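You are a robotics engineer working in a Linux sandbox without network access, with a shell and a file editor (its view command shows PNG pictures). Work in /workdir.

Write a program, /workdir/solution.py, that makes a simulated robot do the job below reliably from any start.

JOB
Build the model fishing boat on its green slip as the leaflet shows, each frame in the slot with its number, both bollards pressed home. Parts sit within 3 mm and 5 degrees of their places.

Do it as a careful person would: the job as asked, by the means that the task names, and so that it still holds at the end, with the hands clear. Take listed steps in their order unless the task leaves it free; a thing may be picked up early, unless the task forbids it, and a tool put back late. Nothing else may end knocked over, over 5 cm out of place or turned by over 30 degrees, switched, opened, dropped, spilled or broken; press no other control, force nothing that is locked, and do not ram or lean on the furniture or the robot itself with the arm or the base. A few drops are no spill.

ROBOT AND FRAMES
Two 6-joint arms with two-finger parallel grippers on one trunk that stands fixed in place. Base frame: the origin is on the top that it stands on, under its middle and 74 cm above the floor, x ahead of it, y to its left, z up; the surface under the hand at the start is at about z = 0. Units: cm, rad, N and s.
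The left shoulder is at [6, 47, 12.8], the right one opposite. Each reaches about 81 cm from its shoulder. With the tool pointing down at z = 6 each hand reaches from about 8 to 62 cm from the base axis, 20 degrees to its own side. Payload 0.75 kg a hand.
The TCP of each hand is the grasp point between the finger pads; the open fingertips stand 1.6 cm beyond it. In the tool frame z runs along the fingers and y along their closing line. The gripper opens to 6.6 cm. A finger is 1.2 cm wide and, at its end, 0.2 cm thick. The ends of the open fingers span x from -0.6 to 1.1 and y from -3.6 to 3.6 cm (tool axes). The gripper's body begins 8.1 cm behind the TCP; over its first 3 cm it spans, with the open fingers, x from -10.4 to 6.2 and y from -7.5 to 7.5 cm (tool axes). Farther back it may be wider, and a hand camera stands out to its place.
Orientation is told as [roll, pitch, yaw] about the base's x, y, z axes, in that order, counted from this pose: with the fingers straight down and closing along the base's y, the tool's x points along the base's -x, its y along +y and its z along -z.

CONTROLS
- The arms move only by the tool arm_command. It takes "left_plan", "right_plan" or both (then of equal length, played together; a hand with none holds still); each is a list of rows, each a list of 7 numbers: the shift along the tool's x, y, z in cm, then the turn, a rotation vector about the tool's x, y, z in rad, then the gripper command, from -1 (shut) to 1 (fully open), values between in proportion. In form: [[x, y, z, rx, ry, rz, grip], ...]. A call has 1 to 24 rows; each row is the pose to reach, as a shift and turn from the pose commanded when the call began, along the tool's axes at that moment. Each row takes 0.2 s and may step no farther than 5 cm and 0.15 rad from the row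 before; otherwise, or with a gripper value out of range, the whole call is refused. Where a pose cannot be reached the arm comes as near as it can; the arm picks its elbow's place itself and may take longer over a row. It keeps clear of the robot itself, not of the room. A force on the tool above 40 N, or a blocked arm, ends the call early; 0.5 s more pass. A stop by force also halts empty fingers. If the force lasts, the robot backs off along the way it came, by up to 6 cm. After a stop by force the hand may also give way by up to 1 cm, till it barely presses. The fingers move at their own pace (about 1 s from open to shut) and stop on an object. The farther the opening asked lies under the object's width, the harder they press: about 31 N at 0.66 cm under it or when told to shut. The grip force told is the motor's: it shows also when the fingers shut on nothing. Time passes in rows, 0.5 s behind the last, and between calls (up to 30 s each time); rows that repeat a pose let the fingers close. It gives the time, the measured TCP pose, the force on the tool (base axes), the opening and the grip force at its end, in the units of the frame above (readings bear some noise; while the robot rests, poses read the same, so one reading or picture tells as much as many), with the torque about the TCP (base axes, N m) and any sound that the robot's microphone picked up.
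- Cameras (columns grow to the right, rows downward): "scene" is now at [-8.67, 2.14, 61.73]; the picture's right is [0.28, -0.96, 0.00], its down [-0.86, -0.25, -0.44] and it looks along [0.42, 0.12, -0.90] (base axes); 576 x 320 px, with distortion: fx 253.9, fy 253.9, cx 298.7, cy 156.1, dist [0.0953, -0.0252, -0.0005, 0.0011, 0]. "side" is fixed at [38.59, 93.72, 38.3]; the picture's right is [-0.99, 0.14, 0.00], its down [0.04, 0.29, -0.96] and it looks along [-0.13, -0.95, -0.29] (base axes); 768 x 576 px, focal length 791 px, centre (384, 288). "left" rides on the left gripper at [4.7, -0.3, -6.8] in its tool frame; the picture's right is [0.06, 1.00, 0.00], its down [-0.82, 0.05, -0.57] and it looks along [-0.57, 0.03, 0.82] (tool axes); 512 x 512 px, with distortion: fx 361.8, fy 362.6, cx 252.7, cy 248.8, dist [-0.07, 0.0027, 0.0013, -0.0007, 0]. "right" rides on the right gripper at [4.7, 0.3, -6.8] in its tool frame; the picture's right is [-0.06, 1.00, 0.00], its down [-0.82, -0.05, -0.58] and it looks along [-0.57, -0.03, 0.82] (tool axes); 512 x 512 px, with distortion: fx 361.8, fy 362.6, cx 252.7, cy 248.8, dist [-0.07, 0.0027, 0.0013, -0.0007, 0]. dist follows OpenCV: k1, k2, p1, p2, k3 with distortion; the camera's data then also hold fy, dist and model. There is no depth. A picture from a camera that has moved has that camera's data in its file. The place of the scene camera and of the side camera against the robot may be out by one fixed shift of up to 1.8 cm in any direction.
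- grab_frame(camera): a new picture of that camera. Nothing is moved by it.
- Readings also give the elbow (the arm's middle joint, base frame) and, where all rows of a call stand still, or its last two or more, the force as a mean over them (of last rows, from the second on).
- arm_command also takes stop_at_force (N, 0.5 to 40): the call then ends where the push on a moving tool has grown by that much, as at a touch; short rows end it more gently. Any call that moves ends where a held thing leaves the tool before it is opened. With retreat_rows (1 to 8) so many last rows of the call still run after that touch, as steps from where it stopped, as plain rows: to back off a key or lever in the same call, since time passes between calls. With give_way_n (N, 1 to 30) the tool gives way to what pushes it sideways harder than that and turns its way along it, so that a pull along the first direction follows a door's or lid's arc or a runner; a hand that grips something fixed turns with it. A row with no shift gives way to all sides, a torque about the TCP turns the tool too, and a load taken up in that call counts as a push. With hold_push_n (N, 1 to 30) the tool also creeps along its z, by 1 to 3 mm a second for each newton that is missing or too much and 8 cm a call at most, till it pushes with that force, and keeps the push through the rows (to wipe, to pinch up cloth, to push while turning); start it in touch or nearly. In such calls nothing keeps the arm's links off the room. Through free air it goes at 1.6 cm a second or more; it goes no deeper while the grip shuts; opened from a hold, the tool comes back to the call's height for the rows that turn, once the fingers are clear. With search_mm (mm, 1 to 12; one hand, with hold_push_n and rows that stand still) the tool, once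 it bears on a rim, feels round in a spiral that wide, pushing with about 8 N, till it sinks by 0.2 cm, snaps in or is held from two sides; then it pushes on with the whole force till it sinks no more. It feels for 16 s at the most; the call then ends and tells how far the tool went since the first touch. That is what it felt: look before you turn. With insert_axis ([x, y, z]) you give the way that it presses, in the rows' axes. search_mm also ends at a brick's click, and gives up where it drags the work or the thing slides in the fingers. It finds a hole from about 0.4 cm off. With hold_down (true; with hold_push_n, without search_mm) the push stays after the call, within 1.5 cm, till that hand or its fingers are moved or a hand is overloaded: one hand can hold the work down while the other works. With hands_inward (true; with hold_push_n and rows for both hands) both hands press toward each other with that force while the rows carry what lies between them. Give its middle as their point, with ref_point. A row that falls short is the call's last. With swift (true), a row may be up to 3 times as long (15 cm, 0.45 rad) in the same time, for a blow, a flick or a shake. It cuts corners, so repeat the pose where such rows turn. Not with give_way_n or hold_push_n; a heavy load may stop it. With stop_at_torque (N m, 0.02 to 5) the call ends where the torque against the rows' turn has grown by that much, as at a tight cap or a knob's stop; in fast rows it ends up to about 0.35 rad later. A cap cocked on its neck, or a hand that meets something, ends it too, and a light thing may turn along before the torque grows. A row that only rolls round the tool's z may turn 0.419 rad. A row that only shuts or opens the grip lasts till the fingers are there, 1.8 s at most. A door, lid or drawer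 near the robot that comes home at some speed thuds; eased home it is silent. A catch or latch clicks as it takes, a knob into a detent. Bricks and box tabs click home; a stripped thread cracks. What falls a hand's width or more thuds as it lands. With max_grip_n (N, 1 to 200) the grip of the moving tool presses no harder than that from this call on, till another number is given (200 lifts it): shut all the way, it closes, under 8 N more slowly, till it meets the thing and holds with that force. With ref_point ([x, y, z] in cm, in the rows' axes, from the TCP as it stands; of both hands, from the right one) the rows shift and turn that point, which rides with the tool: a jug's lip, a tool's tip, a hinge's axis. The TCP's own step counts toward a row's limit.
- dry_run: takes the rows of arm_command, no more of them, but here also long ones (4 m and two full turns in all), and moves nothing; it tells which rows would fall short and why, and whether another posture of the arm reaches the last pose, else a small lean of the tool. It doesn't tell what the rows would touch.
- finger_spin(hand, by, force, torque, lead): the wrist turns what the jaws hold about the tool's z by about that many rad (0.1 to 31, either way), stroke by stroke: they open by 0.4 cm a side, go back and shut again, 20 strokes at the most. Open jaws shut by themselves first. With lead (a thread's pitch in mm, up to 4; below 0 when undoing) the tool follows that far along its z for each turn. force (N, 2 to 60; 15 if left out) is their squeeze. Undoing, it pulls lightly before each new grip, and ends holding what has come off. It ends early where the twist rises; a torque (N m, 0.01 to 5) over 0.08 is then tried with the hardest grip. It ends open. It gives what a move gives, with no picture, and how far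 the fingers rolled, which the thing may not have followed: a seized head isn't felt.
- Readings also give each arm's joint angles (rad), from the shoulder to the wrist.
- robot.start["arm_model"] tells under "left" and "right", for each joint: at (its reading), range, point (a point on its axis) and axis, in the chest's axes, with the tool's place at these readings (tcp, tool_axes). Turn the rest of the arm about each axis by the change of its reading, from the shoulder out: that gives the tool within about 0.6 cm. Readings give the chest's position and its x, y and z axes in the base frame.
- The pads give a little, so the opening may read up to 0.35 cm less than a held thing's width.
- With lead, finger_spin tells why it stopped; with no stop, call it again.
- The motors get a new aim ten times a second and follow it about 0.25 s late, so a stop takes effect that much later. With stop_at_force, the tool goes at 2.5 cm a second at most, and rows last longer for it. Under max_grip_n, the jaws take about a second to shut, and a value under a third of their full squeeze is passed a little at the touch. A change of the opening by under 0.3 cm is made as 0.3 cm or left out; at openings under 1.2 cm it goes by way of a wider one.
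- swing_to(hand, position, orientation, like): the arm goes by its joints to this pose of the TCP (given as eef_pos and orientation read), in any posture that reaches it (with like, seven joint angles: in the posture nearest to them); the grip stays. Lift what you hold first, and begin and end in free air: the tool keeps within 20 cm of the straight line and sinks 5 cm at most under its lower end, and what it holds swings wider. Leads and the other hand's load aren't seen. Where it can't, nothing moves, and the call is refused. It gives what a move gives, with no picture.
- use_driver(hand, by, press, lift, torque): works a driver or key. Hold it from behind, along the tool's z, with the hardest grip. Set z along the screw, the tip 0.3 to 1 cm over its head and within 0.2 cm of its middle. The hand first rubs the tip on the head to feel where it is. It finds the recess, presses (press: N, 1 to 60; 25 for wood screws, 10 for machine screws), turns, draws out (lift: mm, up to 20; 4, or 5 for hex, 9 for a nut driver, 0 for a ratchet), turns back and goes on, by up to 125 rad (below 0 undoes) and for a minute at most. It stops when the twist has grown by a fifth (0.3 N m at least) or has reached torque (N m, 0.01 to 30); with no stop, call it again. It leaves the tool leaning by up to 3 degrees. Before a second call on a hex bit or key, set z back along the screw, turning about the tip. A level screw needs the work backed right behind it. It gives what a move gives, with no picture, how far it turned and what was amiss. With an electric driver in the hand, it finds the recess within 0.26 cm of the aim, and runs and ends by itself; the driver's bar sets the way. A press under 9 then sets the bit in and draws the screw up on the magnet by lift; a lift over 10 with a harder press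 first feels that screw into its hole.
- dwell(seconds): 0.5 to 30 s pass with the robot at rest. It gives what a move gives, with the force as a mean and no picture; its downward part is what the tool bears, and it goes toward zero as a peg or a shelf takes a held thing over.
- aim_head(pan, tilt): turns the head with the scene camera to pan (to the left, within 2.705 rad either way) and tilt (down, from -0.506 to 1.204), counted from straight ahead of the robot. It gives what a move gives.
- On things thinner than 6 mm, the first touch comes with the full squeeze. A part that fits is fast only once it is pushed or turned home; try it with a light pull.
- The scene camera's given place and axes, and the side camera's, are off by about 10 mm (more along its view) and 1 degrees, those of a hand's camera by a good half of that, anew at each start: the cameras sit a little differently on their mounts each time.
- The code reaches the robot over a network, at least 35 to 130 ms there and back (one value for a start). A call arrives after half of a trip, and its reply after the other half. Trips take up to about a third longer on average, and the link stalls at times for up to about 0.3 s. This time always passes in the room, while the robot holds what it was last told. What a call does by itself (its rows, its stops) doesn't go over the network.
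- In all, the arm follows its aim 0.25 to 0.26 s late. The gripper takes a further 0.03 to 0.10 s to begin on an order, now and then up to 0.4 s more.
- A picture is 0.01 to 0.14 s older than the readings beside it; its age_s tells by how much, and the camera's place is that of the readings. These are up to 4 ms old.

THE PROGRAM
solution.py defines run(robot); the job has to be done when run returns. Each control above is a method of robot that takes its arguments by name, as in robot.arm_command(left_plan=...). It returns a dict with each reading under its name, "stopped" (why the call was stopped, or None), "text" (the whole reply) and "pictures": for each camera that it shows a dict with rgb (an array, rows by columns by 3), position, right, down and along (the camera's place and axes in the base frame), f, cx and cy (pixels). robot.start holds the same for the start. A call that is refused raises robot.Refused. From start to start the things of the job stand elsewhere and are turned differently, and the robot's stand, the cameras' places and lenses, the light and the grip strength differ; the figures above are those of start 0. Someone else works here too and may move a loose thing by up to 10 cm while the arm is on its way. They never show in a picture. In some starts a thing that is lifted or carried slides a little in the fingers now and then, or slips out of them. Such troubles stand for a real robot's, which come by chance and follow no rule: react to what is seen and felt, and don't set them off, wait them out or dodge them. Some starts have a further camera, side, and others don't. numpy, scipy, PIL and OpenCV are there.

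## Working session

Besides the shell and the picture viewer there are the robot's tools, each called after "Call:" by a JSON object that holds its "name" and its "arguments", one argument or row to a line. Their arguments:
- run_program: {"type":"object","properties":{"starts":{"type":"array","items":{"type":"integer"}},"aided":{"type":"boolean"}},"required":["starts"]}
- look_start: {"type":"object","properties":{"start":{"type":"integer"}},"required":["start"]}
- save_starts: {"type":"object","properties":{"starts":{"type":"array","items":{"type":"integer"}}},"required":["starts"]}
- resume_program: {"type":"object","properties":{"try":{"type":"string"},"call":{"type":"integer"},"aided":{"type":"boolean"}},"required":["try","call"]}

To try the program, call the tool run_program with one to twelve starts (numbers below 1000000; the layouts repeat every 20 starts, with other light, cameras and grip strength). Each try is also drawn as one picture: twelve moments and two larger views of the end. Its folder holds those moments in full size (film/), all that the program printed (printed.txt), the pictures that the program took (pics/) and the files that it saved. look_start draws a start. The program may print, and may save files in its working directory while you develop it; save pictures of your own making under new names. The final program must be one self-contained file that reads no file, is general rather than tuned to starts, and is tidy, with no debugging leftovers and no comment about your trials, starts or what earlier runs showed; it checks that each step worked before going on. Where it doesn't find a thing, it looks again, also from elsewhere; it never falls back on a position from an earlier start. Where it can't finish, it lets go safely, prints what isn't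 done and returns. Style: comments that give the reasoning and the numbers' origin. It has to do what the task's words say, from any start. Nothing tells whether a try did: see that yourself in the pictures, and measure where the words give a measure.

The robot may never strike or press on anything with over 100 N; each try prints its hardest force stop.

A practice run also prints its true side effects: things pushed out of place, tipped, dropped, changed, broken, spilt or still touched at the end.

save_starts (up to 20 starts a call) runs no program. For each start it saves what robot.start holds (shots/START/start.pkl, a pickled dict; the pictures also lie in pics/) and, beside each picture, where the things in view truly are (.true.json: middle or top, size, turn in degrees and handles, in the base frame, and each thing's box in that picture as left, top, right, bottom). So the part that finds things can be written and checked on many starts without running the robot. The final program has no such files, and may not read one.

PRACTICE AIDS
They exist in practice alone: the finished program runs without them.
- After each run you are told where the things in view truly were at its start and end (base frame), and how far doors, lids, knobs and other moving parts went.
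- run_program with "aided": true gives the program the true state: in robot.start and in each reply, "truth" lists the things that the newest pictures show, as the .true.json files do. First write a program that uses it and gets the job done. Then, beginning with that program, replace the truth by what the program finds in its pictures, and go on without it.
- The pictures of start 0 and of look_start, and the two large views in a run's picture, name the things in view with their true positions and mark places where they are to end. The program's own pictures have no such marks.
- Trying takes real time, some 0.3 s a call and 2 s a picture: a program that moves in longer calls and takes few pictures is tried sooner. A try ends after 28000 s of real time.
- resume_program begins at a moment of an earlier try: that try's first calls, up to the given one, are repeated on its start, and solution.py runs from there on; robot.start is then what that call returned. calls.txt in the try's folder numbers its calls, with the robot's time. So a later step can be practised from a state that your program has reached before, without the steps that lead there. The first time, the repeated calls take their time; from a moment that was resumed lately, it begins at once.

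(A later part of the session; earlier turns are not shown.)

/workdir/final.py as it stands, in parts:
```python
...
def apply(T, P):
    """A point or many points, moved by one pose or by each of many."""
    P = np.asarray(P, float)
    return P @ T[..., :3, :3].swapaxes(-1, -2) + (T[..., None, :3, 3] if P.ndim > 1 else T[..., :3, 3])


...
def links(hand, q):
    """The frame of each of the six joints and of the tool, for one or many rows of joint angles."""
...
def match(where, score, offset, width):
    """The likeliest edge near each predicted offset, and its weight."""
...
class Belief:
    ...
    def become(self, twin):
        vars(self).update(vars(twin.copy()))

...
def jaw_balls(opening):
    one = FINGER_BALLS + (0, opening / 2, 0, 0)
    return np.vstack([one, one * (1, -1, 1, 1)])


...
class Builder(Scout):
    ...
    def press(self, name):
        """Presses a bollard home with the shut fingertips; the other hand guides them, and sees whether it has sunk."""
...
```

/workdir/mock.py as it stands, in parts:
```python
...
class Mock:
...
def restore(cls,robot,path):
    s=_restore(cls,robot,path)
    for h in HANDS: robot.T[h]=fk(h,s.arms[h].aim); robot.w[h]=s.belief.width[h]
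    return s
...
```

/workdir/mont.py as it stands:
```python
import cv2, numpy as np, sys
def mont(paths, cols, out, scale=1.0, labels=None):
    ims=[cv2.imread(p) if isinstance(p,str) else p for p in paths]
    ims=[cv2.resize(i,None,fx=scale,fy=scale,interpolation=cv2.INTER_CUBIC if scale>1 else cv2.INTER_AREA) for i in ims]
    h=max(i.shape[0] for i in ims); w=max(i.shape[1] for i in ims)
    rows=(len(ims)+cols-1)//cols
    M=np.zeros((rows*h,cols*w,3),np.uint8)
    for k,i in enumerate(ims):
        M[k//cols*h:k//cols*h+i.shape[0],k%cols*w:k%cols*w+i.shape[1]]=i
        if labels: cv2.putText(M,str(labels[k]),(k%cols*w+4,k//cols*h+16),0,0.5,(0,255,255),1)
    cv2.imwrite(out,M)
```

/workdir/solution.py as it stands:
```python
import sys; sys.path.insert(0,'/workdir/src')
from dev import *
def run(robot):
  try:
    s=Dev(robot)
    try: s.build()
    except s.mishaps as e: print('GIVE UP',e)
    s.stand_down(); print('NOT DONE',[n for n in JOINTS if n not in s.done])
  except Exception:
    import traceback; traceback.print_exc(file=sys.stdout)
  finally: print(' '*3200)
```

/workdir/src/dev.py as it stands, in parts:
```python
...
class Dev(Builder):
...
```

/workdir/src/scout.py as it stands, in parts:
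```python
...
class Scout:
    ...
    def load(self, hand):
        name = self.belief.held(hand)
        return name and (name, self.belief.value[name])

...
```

```bash
cd /workdir && awk '/DONE bollard 1/{f=1} f' runs/037_start112/printed.txt | grep -v "^      [a-z]* *edge\|^      [a-z]* [a-z0-9]* edge\|^ *$" | head -130 | cut -c1-200
```

```text
DONE bollard 1 [0. 0.] cpu 283
CHECKPOINT bollard1 call 925
plan bollard 2 right 2.73 put 1.06 [-0.3  0.   1.7] [-0.87  0.   -0.5 ] [ 0.5  -0.   -0.87]
  [282 r bollard 2] jump 1.0 
  [283 r bollard 2] jump 0.4 
at grasp [ -0.   -0.7 -12. ] mm [-0.5 -0.3 -0.2] deg
width 0.0 21.3
bollard 2: the fingers did not shut on it
RECOVER bollard 2
CHECKPOINT trouble2 call 936
  [284 r bollard 2] jump 0.8 boat:0.83/843
  [285 r bollard 2] jump 0.5 boat:0.74/35
plan bollard 2 right 3.42 put 1.51 [-0.3  0.   1.7] [-0.87  0.   -0.5 ] [-0.5   0.    0.87]
  [286 r bollard 2] jump 0.7 
  [287 r bollard 2] jump 0.5 
at grasp [ 1.3 -1.1 -0.2] mm [0.1 0.2 0.3] deg
width 1.26 27.5
  [288 r bollard 2] jump 0.5 bollard 2:0.97/34
in hand [ 0.5  0.2 -0.1] mm [ 0.1  1.  -0.5] deg
  [289 r bollard 2] jump 1.1 bollard 2:0.97/34 boat:0.92/197
  [290 l bollard 2] jump 0.9 bollard 2:0.96/26 boat:0.78/617
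  sway 0.57
  [291 l bollard 2] jump 1.0 bollard 2:1.00/18 boat:0.74/862
  sway 0.51
  [292 l bollard 2] jump 0.4 bollard 2:0.90/20 boat:0.76/635
  sway 0.50
  [293 r bollard 2] jump 0.2 bollard 2:1.00/31 boat:0.83/412
  [294 l bollard 2] jump 0.1 bollard 2:0.63/19 boat:0.76/637
      off [[-0.3, -0.3, 1.1], [-0.3, -0.3, 1.1]] [0.7, 6.0, 0.7] grip [-0.1 -0.   0.3] mm [-0.  -0.2 -0.1] deg
      sink 0.81
  [295 r bollard 2] jump 0.3 bollard 2:0.88/34 boat:0.96/314
  [296 l bollard 2] jump 0.1 bollard 2:0.64/14 boat:0.76/625
      off [[-0.2, 0.2, 2.2], [-0.2, 0.2, 2.2]] [-0.7, -2.8, 1.8] grip [-0.2  0.   0.2] mm [ 0.3  0.2 -0.3] deg
      sink 0.32
  [297 r bollard 2] jump 0.7 bollard 2:0.91/34 boat:0.95/323
  [298 l bollard 2] jump 0.2 bollard 2:0.81/16 boat:0.76/629
      off [[-0.3, 0.3, 1.2], [-0.3, 0.3, 1.2]] [-0.4, -0.5, 3.8] grip [-0.2  0.   0.1] mm [ 0.5  0.4 -0.4] deg
  [299 l bollard 2] jump 0.1 boat:0.81/678
  [300 r bollard 2] jump 0.2 boat:0.81/617
seated bollard 2 [-0.1  0.4  1.1] mm [ 1.8 -0.   0.8] deg [0.016 0.015 0.018 0.015 0.016 0.041]
  [301 l bollard 2] jump 0.4 bollard 2:0.39/31 left finger +:0.49/148 left finger -:0.49/144 boat:0.20/589
bollard 2: it is not where it was
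RECOVER bollard 2
CHECKPOINT trouble3 call 989
  [302 r bollard 2] jump 0.6 boat:0.23/999
  [303 r bollard 2] jump 0.5 boat:0.19/1133
  [304 r bollard 2] jump 1.1 boat:0.70/1366
  [305 l bollard 2] jump 0.6 boat:0.65/633
  [306 l bollard 2] jump 1.0 left finger +:0.32/146 left finger -:0.32/143 boat:0.60/420
  [307 r bollard 2] jump 0.7 boat:0.31/923
  sway 0.69
  [308 r bollard 2] jump 0.8 boat:0.43/1131
  sway 0.66
  [309 r bollard 2] jump 0.2 boat:0.43/1069
  sway 0.64
  [310 r bollard 2] jump 0.2 boat:0.43/1067
  [311 r bollard 2] jump 0.0 left finger -:0.53/40 boat:0.41/1069
      press [1.7, -3.3, 10.9] tip [-0.6  0.5  0.2]
      press [0.9, -1.2, 12.1] tip [-0.7  0.4  0.1]
      press [-3.8, 5.5, 14.0] tip [-0.9  1.5 -0.4]
      press [1.0, -0.6, 20.1] tip [-0.4  2.8 -2.1]
      press [0.0, 3.3, 21.3] tip [-0.4  3.2 -2.4]
      pitch [0.4 0.2 4.7] mm [-2.8  1.2  0.4] deg [   0.31 1032.  ] 1028
      press [3.4, -1.3, 28.2] tip [ 0.1  3.8 -2.5]
      pitch [0.5 0.2 5.6] mm [-3.2  1.5  0.5] deg [   0.31 1032.  ] 1030
      press [0.4, 3.1, 28.9] tip [ 0.2  4.5 -2.9]
      pitch [-0.3  0.4  5.5] mm [-3.3  1.6  0.2] deg [   0.32 1035.  ] 1032
      press [-3.5, 9.1, 30.8] tip [-0.   5.2 -3.3]
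  [312 r bollard 2] jump 0.4 boat:0.43/1053
  [313 l bollard 2] jump 0.8 left finger +:0.37/145 left finger -:0.32/142 boat:0.77/426
  [314 r bollard 2] jump 0.2 boat:0.43/1046
      pressed [ 0.3 -0.5 -0.2] mm [   1.    -2.4 -164.6] deg
DONE bollard 2 [0. 0.] cpu 342
CHECKPOINT bollard2 call 1036
plan tall mast right 0.9 put 0.41 [-0.3  0.2  4.6] [-0.43  0.25 -0.87] [ 0.75 -0.43 -0.5 ]
  [315 r tall mast] jump 0.9 boat:0.59/376
  [316 r tall mast] jump 0.3 boat:0.59/335
at grasp [-0.3 -0.5 -0.4] mm [ 0.2 -0.  -0.1] deg
width 0.65 26.9
  [317 r tall mast] jump 0.9 tall mast:0.88/221 boat:0.66/382
in hand [-0.1  0.  -0.3] mm [-0.  -0.2  0.4] deg
  [318 r tall mast] jump 0.5 tall mast:0.92/221 boat:0.76/232
  [319 l tall mast] jump 1.0 tall mast:0.91/85 boat:0.71/370
  sway 0.62
  [320 l tall mast] jump 1.0 tall mast:0.83/89 boat:0.63/461
  sway 0.54
  [321 l tall mast] jump 1.1 tall mast:0.89/76 boat:0.59/443
  sway 0.53
  [322 r tall mast] jump 0.4 tall mast:0.96/221 boat:0.69/537
  [323 l tall mast] jump 0.3 tall mast:0.93/72 boat:0.60/438
      off [[0.3, 0.3, -0.9], [0.3, 0.3, -0.9]] [1.4, 1.7, -0.2] grip [ 0.6  0.  -0. ] mm [ 0.4 -0.7  0.6] deg
      sink 0.49
  [324 r tall mast] jump 0.2 tall mast:0.94/221 boat:0.73/600
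  [325 l tall mast] jump 0.1 tall mast:0.93/72 boat:0.59/429
      off [[1.4, -1.2, 13.8], [1.4, -1.2, 13.8]] [-2.7, -4.7, 5.4] grip [0.6 0.1 0.2] mm [ 0.6 -1.   0.7] deg
      feel None
  [326 r tall mast] jump 0.2 tall mast:0.72/224 boat:0.80/501
  [327 l tall mast] jump 0.1 tall mast:0.32/74 right finger -:0.38/16 boat:0.54/423
tall mast: it is not where it was
RECOVER tall mast
CHECKPOINT trouble4 call 1074
  [328 l tall mast] jump 0.7 boat:0.44/1097
  [329 l tall mast] jump 0.5 boat:0.43/1286
  [330 l tall mast] jump 1.5 boat:0.62/1410
  [331 r tall mast] jump 0.4 tall mast:0.29/170
  [332 r tall mast] jump 0.4 tall mast:0.54/151
  [333 r tall mast] jump 0.4 tall mast:0.37/79
lay tall mast [ 15.8 -31.7   1.1] [ 0.49 -0.3   0.82] 6.71
  [334 r tall mast] jump 0.7 tall mast:0.93/237
  [335 r tall mast] jump 0.6 tall mast:0.91/240
  [336 r tall mast] jump 0.4 tall mast:0.06/69 boat:0.71/204
  [337 r tall mast] jump 0.5 boat:0.68/91
  [338 r tall mast] jump 0.5 
      rival 0.81 [  0.66 108.  ] 1.34 [ 19.1 -26.2   1.3] [ 0.99 -0.15  0.  ]
      rival 0.5 [  0.62 118.  ] 0.9 [ 19.8 -24.7   1.5] [ 0.99 -0.07 -0.09]
      rival 0.34 [ 0.03 97.  ] 0.0 [ 17.5 -30.2   6. ] [ 0.36 -0.38  0.85]
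      rival 0.32 [ 0.83 60.  ] 0.93 [ 18.5 -27.6   1. ] [ 1.   -0.05 -0.  ]
found tall mast 1.34 [ 19.1 -26.2   1.3] [ 0.99 -0.15  0.  ]
plan tall mast right 4.72 put 1.89 [-0.1  0.   4.5] [-0.97  0.26  0.  ] [-0.  0. -1.]
  [339 r tall mast] jump 0.6 
  [340 r tall mast] jump 0.6 
at grasp [-1.4 -0.7 -1.6] mm [ 0.1 -0.1 -0. ] deg
width 0.65 26.6
  [341 r tall mast] jump 0.6 tall mast:0.86/183
in hand [-0.5  0.4 -0.5] mm [ 1.3  0.4 -0.2] deg
  [342 r tall mast] jump 0.0 tall mast:0.96/182
  [343 l tall mast] jump 0.5 tall mast:0.97/165 boat:0.61/443
  sway 0.53
  [344 l tall mast] jump 0.3 tall mast:0.92/193 boat:0.50/426
  sway 0.45
```

```bash
cd /workdir && cat ov.py | head -20; python ov.py 37 "[299,300,301,302,304,305,306,307]" 4 0.42 112; grep -n "" runs/037_start112/calls.txt | sed -n 972,992p | cut -c1-220
```

```text
import sys,glob
from mont import mont
r=glob.glob(f'runs/{int(sys.argv[1]):03d}_start'+(sys.argv[5] if len(sys.argv)>5 else '*'))[0]; idx=eval(sys.argv[2])
import os
mont([p for p in (f'{r}/o/{i:03d}.jpg' for i in idx) if os.path.exists(p)],int(sys.argv[3]) if len(sys.argv)>3 else 3,'v/a.png',float(sys.argv[4]) if len(sys.argv)>4 else .6)
972:972 1677.6 s grab_frame
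973:973 1679.3 s arm_command
974:974 1680.9 s arm_command
975:975 1681.0 s grab_frame
976:976 1681.4 s grab_frame
977:977 1683.3 s arm_command
978:978 1683.4 s grab_frame
979:979 1683.8 s grab_frame
980:980 1685.7 s arm_command
981:981 1687.0 s arm_command
982:982 1688.8 s arm_command
983:983 1688.8 s grab_frame
984:984 1689.6 s grab_frame
985:985 1695.5 s arm_command
986:986 1697.7 s arm_command
987:987 1699.5 s arm_command
988:988 1703.0 s arm_command
989:989 1703.1 s grab_frame
990:990 1707.3 s dwell
991:991 1711.4 s arm_command
992:992 1712.2 s swing_to
```

View /workdir/v/a.png

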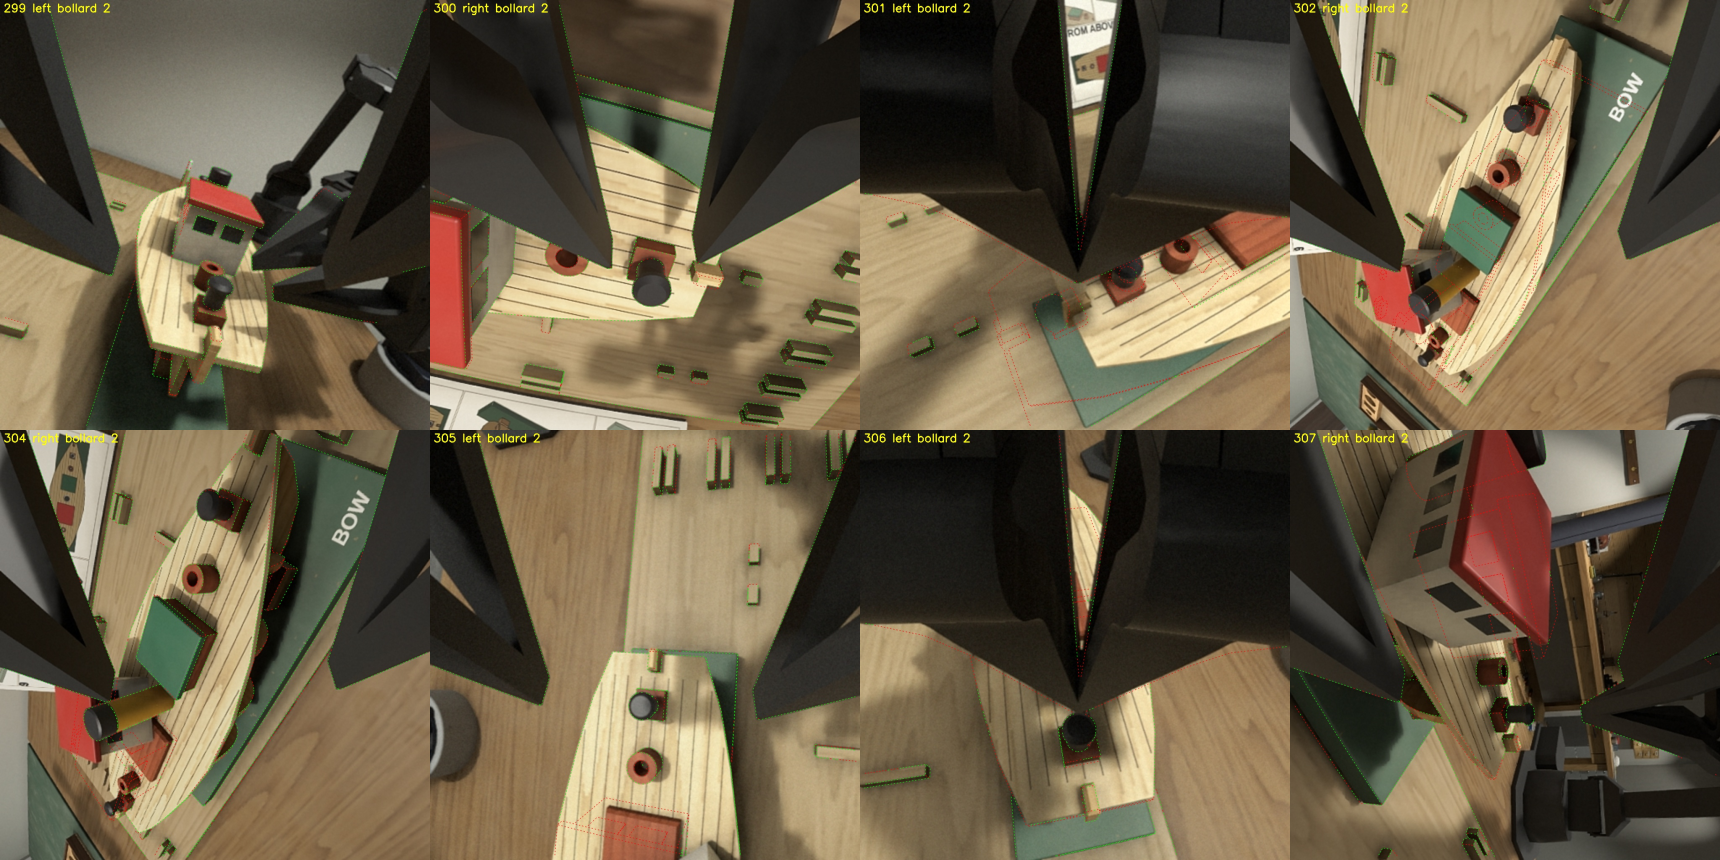

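```bash
cd /workdir && cat > t12.py <<'EOF'
from mock import *
r='runs/037_start112'
d0,h0,b0=pickle.load(open(r+'/o/300.pkl','rb')); d1,h1,b1=pickle.load(open(r+'/o/301.pkl','rb'))
m=Mock(12); s=Dev.restore(m,r+'/ck_trouble2.pkl')
print({h:b0.q[h] for h in HANDS}); print({h:b1.q[h] for h in HANDS})
b=s.belief; b.become(b0); b.width=dict(b0.width)
for h in HANDS: s.arms[h].aim=b.q[h]; m.T[h]=fk(h,b.q[h]); m.w[h]=b.width[h]
print(b.width)
def follow(a,way,step):
    h=a.hand; print('follow',h,len(way),step)
    room=s.room(h)
    for q in way[::6]:
        fr=[b.value['stand']@T for T in links(h,q)]
        best=min((room.coarse.query(apply(fr[l],B[:,:3]))[0][i]-B[i,3],l,i) for l,B in ARM_BALLS.items() for i in range(len(B)))
        J=jaw_balls(b.width[h]); fj=(room.coarse.query(apply(fr[6],J[:,:3]))[0]-J[:,3]).min()
        print('  ',q.round(2),'tcp',fr[6][:3,3].round(1),'z',fr[6][:3,2].round(2),'x',fr[6][:3,0].round(2),'body %.1f'%best[0],best[1:],'fing %.1f'%fj)
    _f(a,way,step)
_f=Arm.follow; Arm.follow=follow
def stop(*a): raise SystemExit
s.expect=stop
os.chdir('/tmp'); s.press('bollard 2')
EOF
python t12.py
```

```text
{'left': array([ 0.557,  0.093,  1.775,  0.798,  1.333, -1.225]), 'right': array([ 1.545,  0.613,  1.288, -1.162,  1.152, -1.487])}
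{'left': array([1.007, 0.281, 1.353, 0.058, 1.524, 0.508]), 'right': array([ 0.014, -0.463,  1.751, -0.005,  1.592, -0.03 ])}
{'left': 6.55, 'right': 2.46}
follow right 181 3.0
   [ 1.54  0.61  1.28 -1.15  1.17 -1.47] tcp [-3.5 13.1 15.2] z [ 0.85  0.23 -0.47] x [0.44 0.18 0.88] body 0.1 (3, 1) fing 1.9
   [ 1.49  0.58  1.28 -1.12  1.19 -1.44] tcp [-1.4 11.6 16.5] z [ 0.85  0.18 -0.49] x [0.48 0.1  0.87] body 2.1 (3, 1) fing 0.2
   [ 1.44  0.54  1.3  -1.08  1.2  -1.39] tcp [ 1.   9.6 17.3] z [ 0.85  0.13 -0.52] x [ 0.52 -0.    0.85] body 3.0 (6, 4) fing 0.8
   [ 1.39  0.51  1.31 -1.04  1.22 -1.34] tcp [ 3.2  7.6 18.1] z [ 0.84  0.08 -0.54] x [ 0.55 -0.11  0.83] body 2.7 (6, 4) fing 1.5
   [ 1.34  0.47  1.33 -1.    1.23 -1.29] tcp [ 5.3  5.4 18.8] z [ 0.82  0.03 -0.57] x [ 0.56 -0.21  0.8 ] body 2.5 (6, 4) fing 2.2
   [ 1.29  0.44  1.34 -0.96  1.24 -1.24] tcp [ 7.1  3.1 19.6] z [ 0.81 -0.02 -0.59] x [ 0.56 -0.31  0.77] body 2.9 (6, 13) fing 2.7
   [ 1.24  0.4   1.36 -0.92  1.26 -1.19] tcp [ 8.8  0.8 20.2] z [ 0.78 -0.06 -0.62] x [ 0.54 -0.41  0.73] body 2.7 (6, 13) fing 3.9
   [ 1.18  0.37  1.38 -0.88  1.27 -1.14] tcp [10.2 -1.6 20.9] z [ 0.76 -0.1  -0.64] x [ 0.51 -0.51  0.69] body 3.2 (6, 13) fing 5.8
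   [ 1.13  0.33  1.39 -0.85  1.29 -1.09] tcp [11.5 -4.  21.6] z [ 0.73 -0.14 -0.67] x [ 0.47 -0.6   0.64] body 3.6 (6, 13) fing 7.8
   [ 1.08  0.29  1.41 -0.81  1.3  -1.04] tcp [12.6 -6.4 22.2] z [ 0.7  -0.17 -0.69] x [ 0.42 -0.68  0.59] body 4.7 (6, 13) fing 9.9
   [ 1.03  0.26  1.43 -0.77  1.32 -1.  ] tcp [13.5 -8.8 22.8] z [ 0.67 -0.19 -0.72] x [ 0.36 -0.76  0.54] body 6.1 (6, 13) fing 11.6
   [ 0.98  0.22  1.44 -0.73  1.33 -0.95] tcp [ 14.2 -11.2  23.4] z [ 0.64 -0.22 -0.74] x [ 0.29 -0.82  0.49] body 7.9 (6, 13) fing 12.9
   [ 0.93  0.19  1.46 -0.69  1.34 -0.9 ] tcp [ 14.7 -13.6  23.9] z [ 0.6  -0.23 -0.76] x [ 0.21 -0.88  0.44] body 9.9 (6, 13) fing 14.3
   [ 0.88  0.15  1.47 -0.65  1.36 -0.85] tcp [ 15.1 -15.9  24.4] z [ 0.57 -0.25 -0.78] x [ 0.12 -0.92  0.38] body 12.1 (6, 13) fing 15.2
   [ 0.82  0.12  1.49 -0.62  1.37 -0.8 ] tcp [ 15.3 -18.2  25. ] z [ 0.54 -0.26 -0.8 ] x [ 0.03 -0.95  0.32] body 14.0 (6, 4) fing 15.6
   [ 0.77  0.08  1.51 -0.58  1.39 -0.75] tcp [ 15.3 -20.4  25.5] z [ 0.5  -0.26 -0.82] x [-0.06 -0.96  0.27] body 14.5 (6, 4) fing 15.7
   [ 0.72  0.05  1.52 -0.54  1.4  -0.7 ] tcp [ 15.3 -22.6  25.9] z [ 0.47 -0.26 -0.84] x [-0.16 -0.96  0.21] body 14.9 (6, 4) fing 15.9
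   [ 0.67  0.01  1.54 -0.5   1.42 -0.65] tcp [ 15.  -24.6  26.4] z [ 0.44 -0.26 -0.86] x [-0.25 -0.95  0.16] body 15.4 (6, 4) fing 16.2
   [ 0.62 -0.02  1.56 -0.46  1.43 -0.6 ] tcp [ 14.7 -26.6  26.8] z [ 0.41 -0.25 -0.88] x [-0.34 -0.93  0.11] body 16.1 (6, 4) fing 16.7
   [ 0.57 -0.06  1.57 -0.42  1.44 -0.55] tcp [ 14.2 -28.5  27.3] z [ 0.38 -0.24 -0.89] x [-0.44 -0.9   0.06] body 16.8 (6, 4) fing 17.3
   [ 0.52 -0.1   1.59 -0.38  1.46 -0.5 ] tcp [ 13.6 -30.3  27.7] z [ 0.35 -0.23 -0.91] x [-0.52 -0.85  0.02] body 17.6 (6, 4) fing 18.0
   [ 0.46 -0.13  1.6  -0.35  1.47 -0.45] tcp [ 12.9 -32.   28.1] z [ 0.33 -0.21 -0.92] x [-0.6  -0.8  -0.03] body 18.5 (6, 4) fing 18.7
   [ 0.41 -0.17  1.62 -0.31  1.49 -0.4 ] tcp [ 12.2 -33.6  28.5] z [ 0.31 -0.2  -0.93] x [-0.68 -0.73 -0.07] body 19.4 (6, 4) fing 19.4
   [ 0.36 -0.2   1.64 -0.27  1.5  -0.35] tcp [ 11.3 -35.   28.9] z [ 0.29 -0.18 -0.94] x [-0.75 -0.66 -0.1 ] body 20.4 (6, 9) fing 20.1
   [ 0.31 -0.24  1.65 -0.23  1.51 -0.3 ] tcp [ 10.4 -36.4  29.3] z [ 0.27 -0.15 -0.95] x [-0.81 -0.58 -0.14] body 21.3 (6, 9) fing 20.7
   [ 0.26 -0.27  1.67 -0.19  1.53 -0.25] tcp [  9.4 -37.6  29.6] z [ 0.26 -0.13 -0.96] x [-0.86 -0.49 -0.17] body 22.2 (6, 9) fing 21.2
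   [ 0.21 -0.31  1.69 -0.15  1.54 -0.2 ] tcp [  8.4 -38.7  30. ] z [ 0.25 -0.1  -0.96] x [-0.9  -0.4  -0.19] body 22.4 (2, 0) fing 21.7
   [ 0.15 -0.34  1.7  -0.12  1.56 -0.15] tcp [  7.4 -39.7  30.3] z [ 0.24 -0.08 -0.97] x [-0.93 -0.3  -0.21] body 22.2 (2, 0) fing 22.2
   [ 0.1  -0.38  1.72 -0.08  1.57 -0.1 ] tcp [  6.3 -40.6  30.6] z [ 0.24 -0.05 -0.97] x [-0.95 -0.2  -0.23] body 22.0 (2, 0) fing 22.7
   [ 0.05 -0.41  1.73 -0.04  1.59 -0.05] tcp [  5.2 -41.3  31. ] z [ 0.24 -0.02 -0.97] x [-0.97 -0.11 -0.24] body 21.8 (2, 0) fing 23.1
   [ 0.   -0.45  1.75  0.    1.6   0.  ] tcp [  4.1 -42.   31.3] z [ 0.24  0.   -0.97] x [-0.97 -0.01 -0.24] body 21.5 (2, 0) fing 22.5
follow left 68 3.0
   [ 0.59  0.12  1.77  0.73  1.31 -1.21] tcp [ 2.4 20.1 17.3] z [-0.34 -0.54 -0.77] x [-0.1   0.83 -0.55] body 12.1 (6, 8) fing 5.0
   [ 0.63  0.14  1.73  0.66  1.33 -1.06] tcp [ 2.  19.6 17.1] z [-0.34 -0.49 -0.8 ] x [-0.16  0.87 -0.46] body 11.6 (6, 8) fing 4.4
   [ 0.67  0.15  1.69  0.6   1.35 -0.9 ] tcp [ 1.7 19.1 16.9] z [-0.34 -0.43 -0.84] x [-0.22  0.9  -0.37] body 11.2 (6, 3) fing 4.0
   [ 0.71  0.17  1.66  0.53  1.37 -0.75] tcp [ 1.4 18.7 16.8] z [-0.33 -0.37 -0.87] x [-0.29  0.92 -0.28] body 10.7 (6, 2) fing 3.7
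   [ 0.75  0.18  1.62  0.47  1.38 -0.6 ] tcp [ 1.2 18.2 16.7] z [-0.31 -0.31 -0.9 ] x [-0.36  0.91 -0.2 ] body 10.2 (6, 2) fing 3.4
   [ 0.79  0.2   1.58  0.41  1.4  -0.44] tcp [ 1.  17.7 16.7] z [-0.28 -0.26 -0.92] x [-0.43  0.9  -0.12] body 9.9 (6, 2) fing 3.2
   [ 0.83  0.22  1.54  0.34  1.42 -0.29] tcp [ 0.8 17.2 16.7] z [-0.25 -0.21 -0.95] x [-0.5   0.86 -0.06] body 9.7 (6, 2) fing 2.8
   [ 0.87  0.23  1.5   0.28  1.44 -0.14] tcp [ 0.7 16.6 16.8] z [-0.21 -0.16 -0.96] x [-0.58  0.82 -0.01] body 9.2 (6, 0) fing 2.6
   [0.91 0.25 1.46 0.21 1.45 0.02] tcp [ 0.6 16.  17. ] z [-0.17 -0.11 -0.98] x [-0.65  0.76  0.02] body 8.6 (6, 0) fing 2.5
   [0.95 0.26 1.42 0.15 1.47 0.17] tcp [ 0.5 15.4 17.2] z [-0.12 -0.07 -0.99] x [-0.73  0.69  0.04] body 8.1 (6, 0) fing 2.5
   [0.99 0.28 1.39 0.08 1.49 0.32] tcp [ 0.5 14.7 17.6] z [-0.07 -0.04 -1.  ] x [-0.79  0.61  0.03] body 7.9 (6, 0) fing 2.8
   [1.03 0.29 1.35 0.02 1.51 0.48] tcp [ 0.3 14.  18. ] z [-0.01 -0.   -1.  ] x [-0.86  0.52  0.01] body 8.0 (6, 0) fing 3.2
```

```bash
cd /workdir && f(){ awk "/$2/{f=1} f" runs/037_start$1/printed.txt | grep -v "^ *$\|sway" | sed -E 's/ (left|right) finger [+-]:[0-9.\/]+//g; s/ grip \[/ g[/' ; }; f 107 "DONE frame 6" | grep -v "^  \[" | head -48 | cut -c1-150
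```

```text
DONE frame 6 [0. 0.] cpu 115
CHECKPOINT frame6 call 431
plan stringer 1 left 1.22 put 0.35 [0.  2.2 0.3] [ 0.  0. -1.] [-0.  1.  0.]
at grasp [ 0.7 -0.3 -2.2] mm [ 0.2 -0.1  0.1] deg
width 0.71 24.1
in hand [ 1.2  0.  -1.2] mm [ 0.3 -0.9 -0.1] deg
      off [[-1.6, 2.0, -2.9], [-0.4, 2.0, -3.0]] [2.1, -4.4, -0.5] g[ 0.7 -0.1  0.4] mm [-0.6  0.6 -0. ] deg
      off [[-0.7, 0.3, -0.3], [-0.2, 0.3, 0.4]] [-4.0, 8.5, -1.5] g[ 0.5 -0.1  0.4] mm [-0.7  0.6 -0. ] deg
      sink 0.69
      off [[-0.5, -0.3, 7.6], [-0.7, -0.3, 8.0]] [-1.7, 2.3, 0.6] g[0.6 0.3 0.5] mm [-0.7  0.5 -0.2] deg
      feel None
      off [[-1.4, 0.5, -3.1], [-2.2, 0.5, -3.0]] [2.0, -3.9, 1.2] g[0.7 0.6 0.5] mm [-0.3 -0.2  0.6] deg
      sink -0.0
      off [[-1.3, 1.3, -2.4], [-2.5, 1.3, -4.0]] [-0.4, 0.0, 1.7] g[0.9 1.  0.5] mm [ 0.  -0.6  0.4] deg
seated stringer 1 [-0.7  1.  -0.9] mm [ 0.5  1.  -0. ] deg [0.013 0.039 0.033 0.005 0.015 0.002]
plan stringer 1 right 1.22 put 0.33 [ 0.  -2.2  0.3] [ 0.  0. -1.] [ 0. -1.  0.]
at grasp [ 0.6  2.6 -2. ] mm [-0.1 -0.1 -0.2] deg
width 0.71 24.1
in hand [ 0.6 -0.1 -2.3] mm [-0.3 -0.1 -0.1] deg
      off [[0.8, -0.1, -2.6], [0.2, -0.1, -1.5]] [1.8, 2.8, 2.3] g[-0.3 -0.6  0.5] mm [-2.5 -0.2 -0. ] deg
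      sink 0.42
      off [[1.8, -1.4, 1.6], [0.0, -1.3, 5.9]] [-0.8, -2.7, 0.1] g[-0.1 -0.5  0.5] mm [-2.9 -0.8 -0.4] deg
      sink 0.16
      off [[3.0, -1.0, 0.0], [-0.0, -0.9, 5.5]] [-0.4, -2.7, 2.4] g[ 0.3 -0.4  0.4] mm [-3.4 -1.2 -0.7] deg
      feel None
      off [[3.8, 0.8, -5.3], [-0.3, 0.9, -0.1]] [-4.6, -8.6, 0.1] g[ 0.1 -0.1  0.5] mm [-3.7 -1.5 -0.6] deg
      sink 0.03
      off [[3.9, 0.9, -5.5], [0.1, 1.0, -0.0]] [-4.7, -7.5, 3.8] g[0.1 0.  0.5] mm [-3.8 -1.4 -0.7] deg
seated stringer 1 [-0.5  1.1 -1.8] mm [-1.4  0.9  0.3] deg [0.011 0.099 0.064 0.009 0.009 0.002]
plan stringer 1 right 1.23 put 0.33 [ 0.  -2.2  0.3] [ 0.  0. -1.] [ 0. -1.  0.]
at grasp [ 0.1 -0.8  1.7] mm [-0.2  0.2 -0. ] deg
width 0.71 24.0
in hand [0.1 0.  2.9] mm [0.  0.6 0.1] deg
      off [[0.2, -0.3, 0.2], [0.0, -0.3, 0.1]] [-0.5, -2.6, -1.5] g[ 0.8 -0.   0.5] mm [ 0.2  0.4 -0. ] deg
      sink 0.51
      off [[-0.1, -0.8, 5.6], [0.7, -0.8, 6.8]] [-2.7, -4.0, 3.5] g[ 0.8 -0.2  0.5] mm [0.3 0.4 0.2] deg
      sink 0.4
      off [[-0.8, -0.9, 4.4], [0.5, -0.9, 6.6]] [-3.7, -8.2, 6.6] g[ 0.9 -0.4  0.5] mm [0.2 0.2 0.2] deg
      feel stopped in row 2 (right hand): it sank and bears again, or is held from two sides; the commanded pose is now the measured one
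      off [[-2.0, -3.2, -2.5], [-0.3, -3.2, -0.4]] [-0.6, -2.8, -0.3] g[ 1.  -0.5  0.5] mm [ 0.3 -0.1  0.2] deg
      sink 0.16
      off [[-2.3, -3.2, -3.1], [-0.4, -3.1, -0.1]] [-0.2, -3.4, 1.8] g[ 1.  -0.7  0.4] mm [ 0.4 -0.4  0.2] deg
seated stringer 1 [-0.7 -3.9 -0.2] mm [-0.1  1.1 -0. ] deg [0.011 0.075 0.028 0.005 0.014 0.002]
plan stringer 1 right 1.22 put 0.33 [ 0.  -2.2  0.3] [ 0.  0. -1.] [ 0. -1.  0.]
at grasp [-0.4  1.5 -1.1] mm [-0.  -0.2 -0. ] deg
width 0.71 23.7
in hand [-0.4 -0.  -1.2] mm [-0.2  0.8 -0.1] deg
      off [[-0.4, -1.4, -3.2], [-0.5, -1.4, -1.1]] [0.6, -0.4, -0.6] g[-0.1 -0.2 -0. ] mm [-1.1  0.   0. ] deg
```

```bash
cd /workdir && g(){ grep -v "^ *$\|sway" runs/037_start$1/printed.txt | grep -B$3 -A$4 -m1 "$2" | sed -E 's/ (left|right) finger [+-]:[0-9.\/]+//g; s/ grip \[/ g[/; s/off \[(\[[^]]*\]), \1\]/off \1/' | cut -c1-150; echo; }; g 113 "tall mast: it does not go down" 14 0; g 116 "short mast: it does not go down" 14 0; g 114 "stringer 2: it does not go down" 10 0
```

```text
  [290 l tall mast] jump 0.2 tall mast:0.72/136 boat:0.81/457
      off [0.4, 2.1, 13.4] [-3.6, -6.0, 5.6] g[0.4 0.1 0.7] mm [ 0.3 -1.  -0.1] deg
      feel None
  [291 r tall mast] jump 0.3 tall mast:0.82/213 boat:0.85/326
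  [292 l tall mast] jump 0.4 tall mast:0.65/134 boat:0.82/442
      off [0.7, 1.6, 10.8] [-1.8, -2.2, -1.6] g[ 0.4 -0.   1. ] mm [-0.1 -1.4  0.1] deg
      sink 1.38
  [293 r tall mast] jump 0.2 tall mast:0.79/216 boat:0.86/344
  [294 l tall mast] jump 0.2 tall mast:0.76/148 boat:0.80/453
      off [0.7, 1.9, 13.7] [0.9, 0.9, 14.3] g[4.5 0.9 2.5] mm [ 1.5 -9.4 -0.6] deg
      sink 2.07
  [295 r tall mast] jump 1.3 tall mast:0.83/218 boat:0.79/374
  [296 l tall mast] jump 0.2 tall mast:0.80/147 boat:0.83/452
      off [-0.2, 3.3, 13.6] [2.0, 2.0, 13.9] g[5.6 0.9 2.5] mm [  1.2 -14.8  -0.4] deg
tall mast: it does not go down

  [339 l short mast] jump 0.1 short mast:0.65/108 boat:0.82/791
      off [0.7, -1.1, 14.4] [-3.6, -6.1, 2.7] g[-0.2 -0.1  0. ] mm [-0.2  0.6 -0.7] deg
      feel None
  [340 r short mast] jump 0.3 short mast:0.64/107 boat:0.93/331
  [341 l short mast] jump 0.1 short mast:0.68/95 boat:0.80/772
      off [-0.3, -2.7, 10.8] [2.3, 5.7, 2.3] g[-0.5 -0.2  0.2] mm [-0.1  1.  -0.8] deg
      sink 1.38
  [342 r short mast] jump 0.3 short mast:0.70/86 boat:0.89/326
  [343 l short mast] jump 0.1 short mast:0.72/111 boat:0.81/767
      off [-0.6, -0.5, 10.3] [-5.3, -14.9, 1.7] g[-0.7 -0.2  0.5] mm [-0.3  1.2 -0.8] deg
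      sink 1.73
  [344 r short mast] jump 0.4 short mast:0.74/88 boat:0.83/322
  [345 l short mast] jump 0.1 short mast:0.75/110 boat:0.80/749
      off [-0.4, -1.4, 10.4] [-3.8, -9.7, 6.4] g[-0.8 -0.3  0.6] mm [-0.5  1.1 -0.7] deg
short mast: it does not go down

      off [[-0.0, 0.1, -1.5], [0.5, 0.1, -3.2]] [-5.2, 8.5, -4.6] g[-0.6 -0.   0.9] mm [-0.2 -0.3  0. ] deg
      sink 0.4
  [197 r stringer 2] jump 0.1 stringer 2:0.61/113 boat:0.84/1228
      off [[-0.5, -0.6, 5.0], [0.8, -0.6, 3.5]] [-1.2, 3.2, 0.1] g[-0.5  0.   1. ] mm [-0.5 -0.5  0.2] deg
      sink 0.72
  [198 r stringer 2] jump 0.0 stringer 2:0.70/115 boat:0.85/1203
      off [[-0.1, -1.9, 0.3], [0.6, -1.7, 9.8]] [8.5, -15.8, 3.4] g[-0.4 -0.6  4.6] mm [-3.4  2.1  1. ] deg
      sink 1.2
  [199 r stringer 2] jump 0.1 stringer 2:0.52/103 boat:0.80/1078
      off [[0.1, -0.6, 1.8], [0.9, -0.6, 5.3]] [-6.4, 11.6, 2.0] g[-0.5 -0.8  4.7] mm [-3.8  2.4  1.3] deg
stringer 2: it does not go down
```

```bash
cd /workdir && for s in 100 102 104 107 111 112 113 114 115 116 117; do echo -n "$s "; grep -h "seated stringer" runs/037_start$s/printed.txt | python -c "
import sys,re
d={}
for l in sys.stdin:
    x=[float(v) for v in re.findall(r'-?\d+\.\d*',l[17:])]; d.setdefault(l[16],[]).append('y%+.1f(%.1f) z%+.1f'%(x[1],x[7]*10,x[2]))
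print(d)"; done; python - <<'EOF'
import re,glob
for r in sorted(glob.glob('/workdir/runs/037_*')):
    cur=None; out={}
    for l in open(r+'/printed.txt'):
        m=re.match(r'plan (.*?) (left|right) ',l)
        if m: cur=m[1]
        if cur and 'mast' in cur:
            if l.startswith('      off'):
                x=[float(v) for v in re.findall(r'-?\d+\.\d*',l)]; out.setdefault(cur,[]).append('(%.1f,%.1f)%.0f'%tuple(x[:3]))
            elif l.startswith('      feel'): out.setdefault(cur,[]).append('F')
            elif l.startswith('      sink'): out.setdefault(cur,[]).append('s')
    for k,v in out.items(): print(r[-3:],k[0],' '.join(v)[:200])
EOF
```

```text
100 {'1': ['y+0.6(0.8) z-0.2'], '2': ['y-4.6(0.2) z-0.3', 'y+0.6(0.3) z-0.6']}
102 {'1': ['y-0.1(0.6) z-0.3'], '2': ['y+0.5(0.6) z+0.0']}
104 {'1': ['y+0.4(0.4) z-1.4', 'y-2.5(0.3) z-1.4', 'y+0.2(0.3) z-0.5'], '2': ['y+0.5(0.3) z-1.9', 'y+0.5(0.3) z-0.8']}
107 {'1': ['y+1.0(0.4) z-0.9', 'y+1.1(1.0) z-1.8', 'y-3.9(0.8) z-0.2', 'y-1.4(0.2) z-0.3'], '2': ['y+1.5(0.3) z-0.2']}
111 {'1': ['y+0.7(1.0) z-2.2', 'y+0.3(0.3) z-0.4'], '2': ['y+3.2(0.4) z-0.6', 'y+1.2(0.3) z-0.4', 'y+0.1(0.3) z-0.9']}
112 {'1': ['y-0.6(0.6) z-0.9'], '2': ['y-0.3(0.2) z-0.2']}
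113 {'1': ['y+0.4(0.3) z-0.7'], '2': ['y-0.1(0.3) z-1.1']}
114 {'1': ['y+1.5(0.5) z-1.3', 'y+0.9(0.4) z-1.3', 'y+0.6(0.4) z-0.6'], '2': ['y-0.3(0.3) z-0.2']}
115 {'1': ['y+0.9(0.2) z-0.3'], '2': ['y-0.9(0.2) z-0.6']}
116 {'1': ['y+1.3(0.3) z-1.8', 'y+1.0(0.3) z-0.9'], '2': ['y-2.2(0.3) z-1.5', 'y-0.9(0.3) z-0.7']}
117 {'1': ['y+2.0(0.3) z-1.5', 'y-0.6(0.3) z-0.4'], '2': ['y-0.4(0.3) z-0.2']}
100 t (-0.2,-0.1)-0 s (0.3,-0.4)11 s (0.1,-0.3)-0
100 s (1.1,-0.6)-1 (-0.3,-0.3)-1 s (-1.6,-1.1)14 F (-0.1,0.1)11 (-0.0,-0.4)-0 s (-0.2,0.2)11 s (-0.7,0.1)0
102 t (0.2,0.4)-0 s (-0.2,-0.2)10 s (-0.2,0.3)-0
102 s (0.1,-0.3)1 s (0.0,-0.2)8 s (0.0,-0.1)-0
104 t (-1.0,0.1)-0 (-0.0,0.5)0 s (-0.1,0.3)9 s (0.0,0.3)0
104 s (-0.1,-0.2)-1 s (-0.3,-0.6)10 s (0.4,-0.2)-0
107 t (0.8,-0.5)0 (0.3,-0.5)-1 s (0.1,0.1)10 s (-0.1,-0.0)-0
107 s (0.0,-0.1)0 s (-0.4,1.3)8 s (-0.5,1.7)-0 (0.3,-0.0)-1 s (-0.0,0.2)10 s (-0.1,0.3)-0
111 t (-0.1,-0.5)-1 s (0.0,-0.4)10 s (-0.9,1.7)0
111 s (-1.1,0.7)-0 (1.3,-1.0)-2 (0.6,-0.1)-0 s (-2.0,0.9)11 s (0.1,0.1)-0
112 t (0.3,0.3)-1 s (1.4,-1.2)14 F (-0.1,0.2)-1 s (-0.2,0.2)9 s (-0.1,0.3)-0
112 s (-0.2,-0.8)1 (0.1,-0.4)1 s (0.3,-0.3)9 s (0.2,-0.0)0
113 t (0.6,-0.9)-0 (0.0,0.3)0 s (0.4,2.1)13 F (0.7,1.6)11 s (0.7,1.9)14 s (-0.2,3.3)14 (-0.4,0.1)0 s (0.1,0.4)9 s (-0.2,0.1)-1
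113 s (-0.4,-0.0)2 s (-0.5,-1.5)14 F (-0.3,0.2)-0 s (-0.1,-0.0)-1
114 t (0.3,-0.7)1 (1.4,0.2)-1 (-0.4,-0.7)0 s (-0.2,1.0)13 F (1.6,0.2)-1 s (2.4,0.7)-1 (0.5,-0.1)-0 s (0.4,0.6)8 s (0.5,0.6)-0
114 s (0.7,-0.8)0 (-0.1,-0.1)-1 s (0.0,-0.2)7 s (-0.3,-0.4)-1
115 t (0.2,-0.8)-1 (-0.1,-0.4)0 s (-0.4,0.2)10 s (-0.4,0.2)-0
115 s (-0.3,-0.7)-0 (0.7,-0.6)-4 (-0.3,0.1)0 s (-0.2,2.1)14 F (-1.1,2.6)10 s (0.0,-0.6)1
116 t (0.9,0.2)-0 (0.1,0.2)0 s (-0.1,-0.1)9 s (-0.1,0.6)-0
116 s (0.3,0.4)0 s (0.7,-1.1)14 F (-0.3,-2.7)11 s (-0.6,-0.5)10 s (-0.4,-1.4)10 (-0.4,-0.6)-0 (-0.1,2.7)-3 (0.3,-0.3)-1 s (0.6,-0.9)13 F (0.6,-0.8)-0 s (-0.2,0.0)0
117 t (-0.0,-0.1)-0 s (-0.1,-0.1)8 s (-0.4,-0.0)-0
117 s (0.2,-0.0)-1 s (0.1,0.0)11 s (0.0,0.4)-0
```

```bash
cd /workdir && g(){ grep -v "^ *$\|sway\|CHECK\| edge " runs/037_start$1/printed.txt | grep -B$3 -A$4 -m1 "$2" | sed -E 's/ (left|right) finger [+-]:[0-9.\/]+//g; s/ grip \[/ g[/; s/off \[(\[[^]]*\]), \1\]/off \1/' | cut -c1-140; echo; }; g 113 "roof: it is not" 4 7; g 115 "roof: the fing" 5 5;  g 100 "not go home" 10 0; g 112 "deck: it does not go in" 5 0
```

```text
seated funnel [-0.1  0.1 -0.1] mm [ 0.  -0.1 -0.8] deg [0.014 0.012 0.019 0.003 0.004 0.024]
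DONE funnel [0. 0.] cpu 212
plan roof right 2.17 put 0.53 [0.  0.1 0.6] [ 0.    0.26 -0.97] [-0.    0.97  0.26]
  [202 r roof] jump 2.2 roof:0.05/179
roof: it is not where it was
RECOVER roof
  [203 l roof] jump 0.8 boat:0.83/983
  [204 r roof] jump 2.0 
  [205 r roof] jump 1.2 boat:0.00/7
  [206 r roof] jump 0.4 
      rival 0.87 [  0.92 185.  ] 1.73 [ 11.4 -43.3   1.2] [0.04 0.23 0.97]
found roof 1.73 [ 11.4 -43.3   1.2] [0.04 0.23 0.97]

plan roof right 1.16 put 0.47 [ 0.  -0.2  0.7] [ 0.   -0.5  -0.87] [ 0.    0.87 -0.5 ]
  [201 r roof] jump 1.0 
  [202 r roof] jump 0.6 
at grasp [-3.   7.  -2.4] mm [-0.8 -0.2  0.8] deg
width 1.1 21.4
roof: the fingers did not shut on it
RECOVER roof
  [203 l roof] jump 0.5 roof:0.30/41 boat:0.85/1112
  [204 r roof] jump 0.5 roof:0.34/182
  [205 r roof] jump 0.3 
  [206 r roof] jump 0.5 

      press [-1.6, 3.9, 17.1] tip [ 0.9  1.1 -0.7]
      press [0.9, 2.0, 24.0] tip [ 1.2  1.6 -1.2]
      pitch [0.3 0.  5.1] mm [-2.9  0.2  0.1] deg [  0.84 672.  ] 1077
      press [-0.3, 3.4, 26.4] tip [ 1.7  2.2 -1.5]
      pitch [0.1 0.  6.2] mm [-3.5  0.   0.1] deg [  0.87 668.  ] 1079
      press [0.3, 2.7, 30.6] tip [ 1.3  3.  -1.8]
  [312 r bollard 2] jump 0.1 boat:0.82/712
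  [313 l bollard 2] jump 1.9 boat:0.74/263
  [314 r bollard 2] jump 0.0 boat:0.79/711
      pressed [ 0.6 -0.1  0.9] mm [   2.6    0.7 -179.8] deg
bollard 2: it does not go home

      sink 0.55
  [197 l deck] jump 0.0 deck:0.85/685 boat:0.80/105
      off [[-0.0, -0.8, 13.8], [0.6, -0.8, 13.8]] [-2.0, -4.5, 6.2] g[-0.3 -0.1  1. ] mm [-0.3  0.4 -0.1] deg
  [198 r deck] jump 0.1 deck:0.74/648 boat:1.00/8
  [199 l deck] jump 0.0 deck:0.87/742 boat:0.59/238
deck: it does not go in
```

```bash
cd /workdir && python - <<'EOF'
import re,glob
for r in sorted(glob.glob('/workdir/runs/037_*')):
    cur=None; out={}
    for l in open(r+'/printed.txt'):
        m=re.match(r'plan (.*?) (left|right) ',l)
        if m: cur=m[1]
        if cur=='deck':
            if l.startswith('      off'):
                x=[float(v) for v in re.findall(r'-?\d+\.\d*',l)]
                if x[2]>3 or out.get(cur,[''])[-1]=='s': out.setdefault(cur,[]).append('(%.1f %.1f,%.1f)%.0f/%.0f'%(x[0],x[3],x[1],x[2],x[5]))
            elif l.startswith('      sink'): out.setdefault(cur,[]).append('s')
            elif l.startswith('deck:'): out.setdefault(cur,[]).append('!!')
    for k,v in out.items(): print(r[-3:],' '.join(x for x in v if x!='s')[:400])
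EOF
python ov.py 37 "[201,202,204,205]" 4 0.4 115
```

```text
100 (-0.0 0.3,1.4)13/9 (-1.1 -0.6,0.0)11/9 (-0.7 -0.7,-0.2)8/8 (-0.6 0.8,0.4)1/0
102 (0.7 0.3,0.3)8/9 (0.9 1.3,0.3)0/-0
104 (0.5 -0.3,1.1)12/11 (0.2 0.8,0.9)12/9 (0.1 0.7,0.3)7/6 (0.5 1.0,0.7)0/-0
107 (-0.1 0.2,0.2)7/9 (0.7 0.7,0.1)-0/0
111 (-0.2 -0.7,0.3)8/9 (1.4 0.7,0.2)0/-0
112 (-1.3 -0.8,0.2)13/12 (-0.3 -0.9,1.4)14/11 (1.2 1.4,0.6)14/14 (1.0 1.6,1.5)14/14 (-0.8 -1.2,1.8)14/9 (-0.0 0.6,-0.8)14/14 !! (-0.1 1.3,-0.1)12/12 (-0.4 0.9,-0.7)3/7 (-0.9 -0.3,-0.0)0/0
113 (0.3 0.9,1.3)10/10 (0.8 0.4,0.8)1/0
114 (0.1 -0.1,0.1)14/14 (-1.0 -1.5,0.3)9/9 (0.3 -0.3,-0.7)1/0
115 (-0.9 0.2,0.6)9/10 (-0.4 0.3,0.7)0/0
116 (-0.6 -0.6,-0.1)10/12 (-0.2 -0.3,-0.3)4/9 (0.3 0.1,0.4)0/-0
117 (0.3 0.4,-0.1)10/8 (0.3 0.5,-0.2)0/0
```

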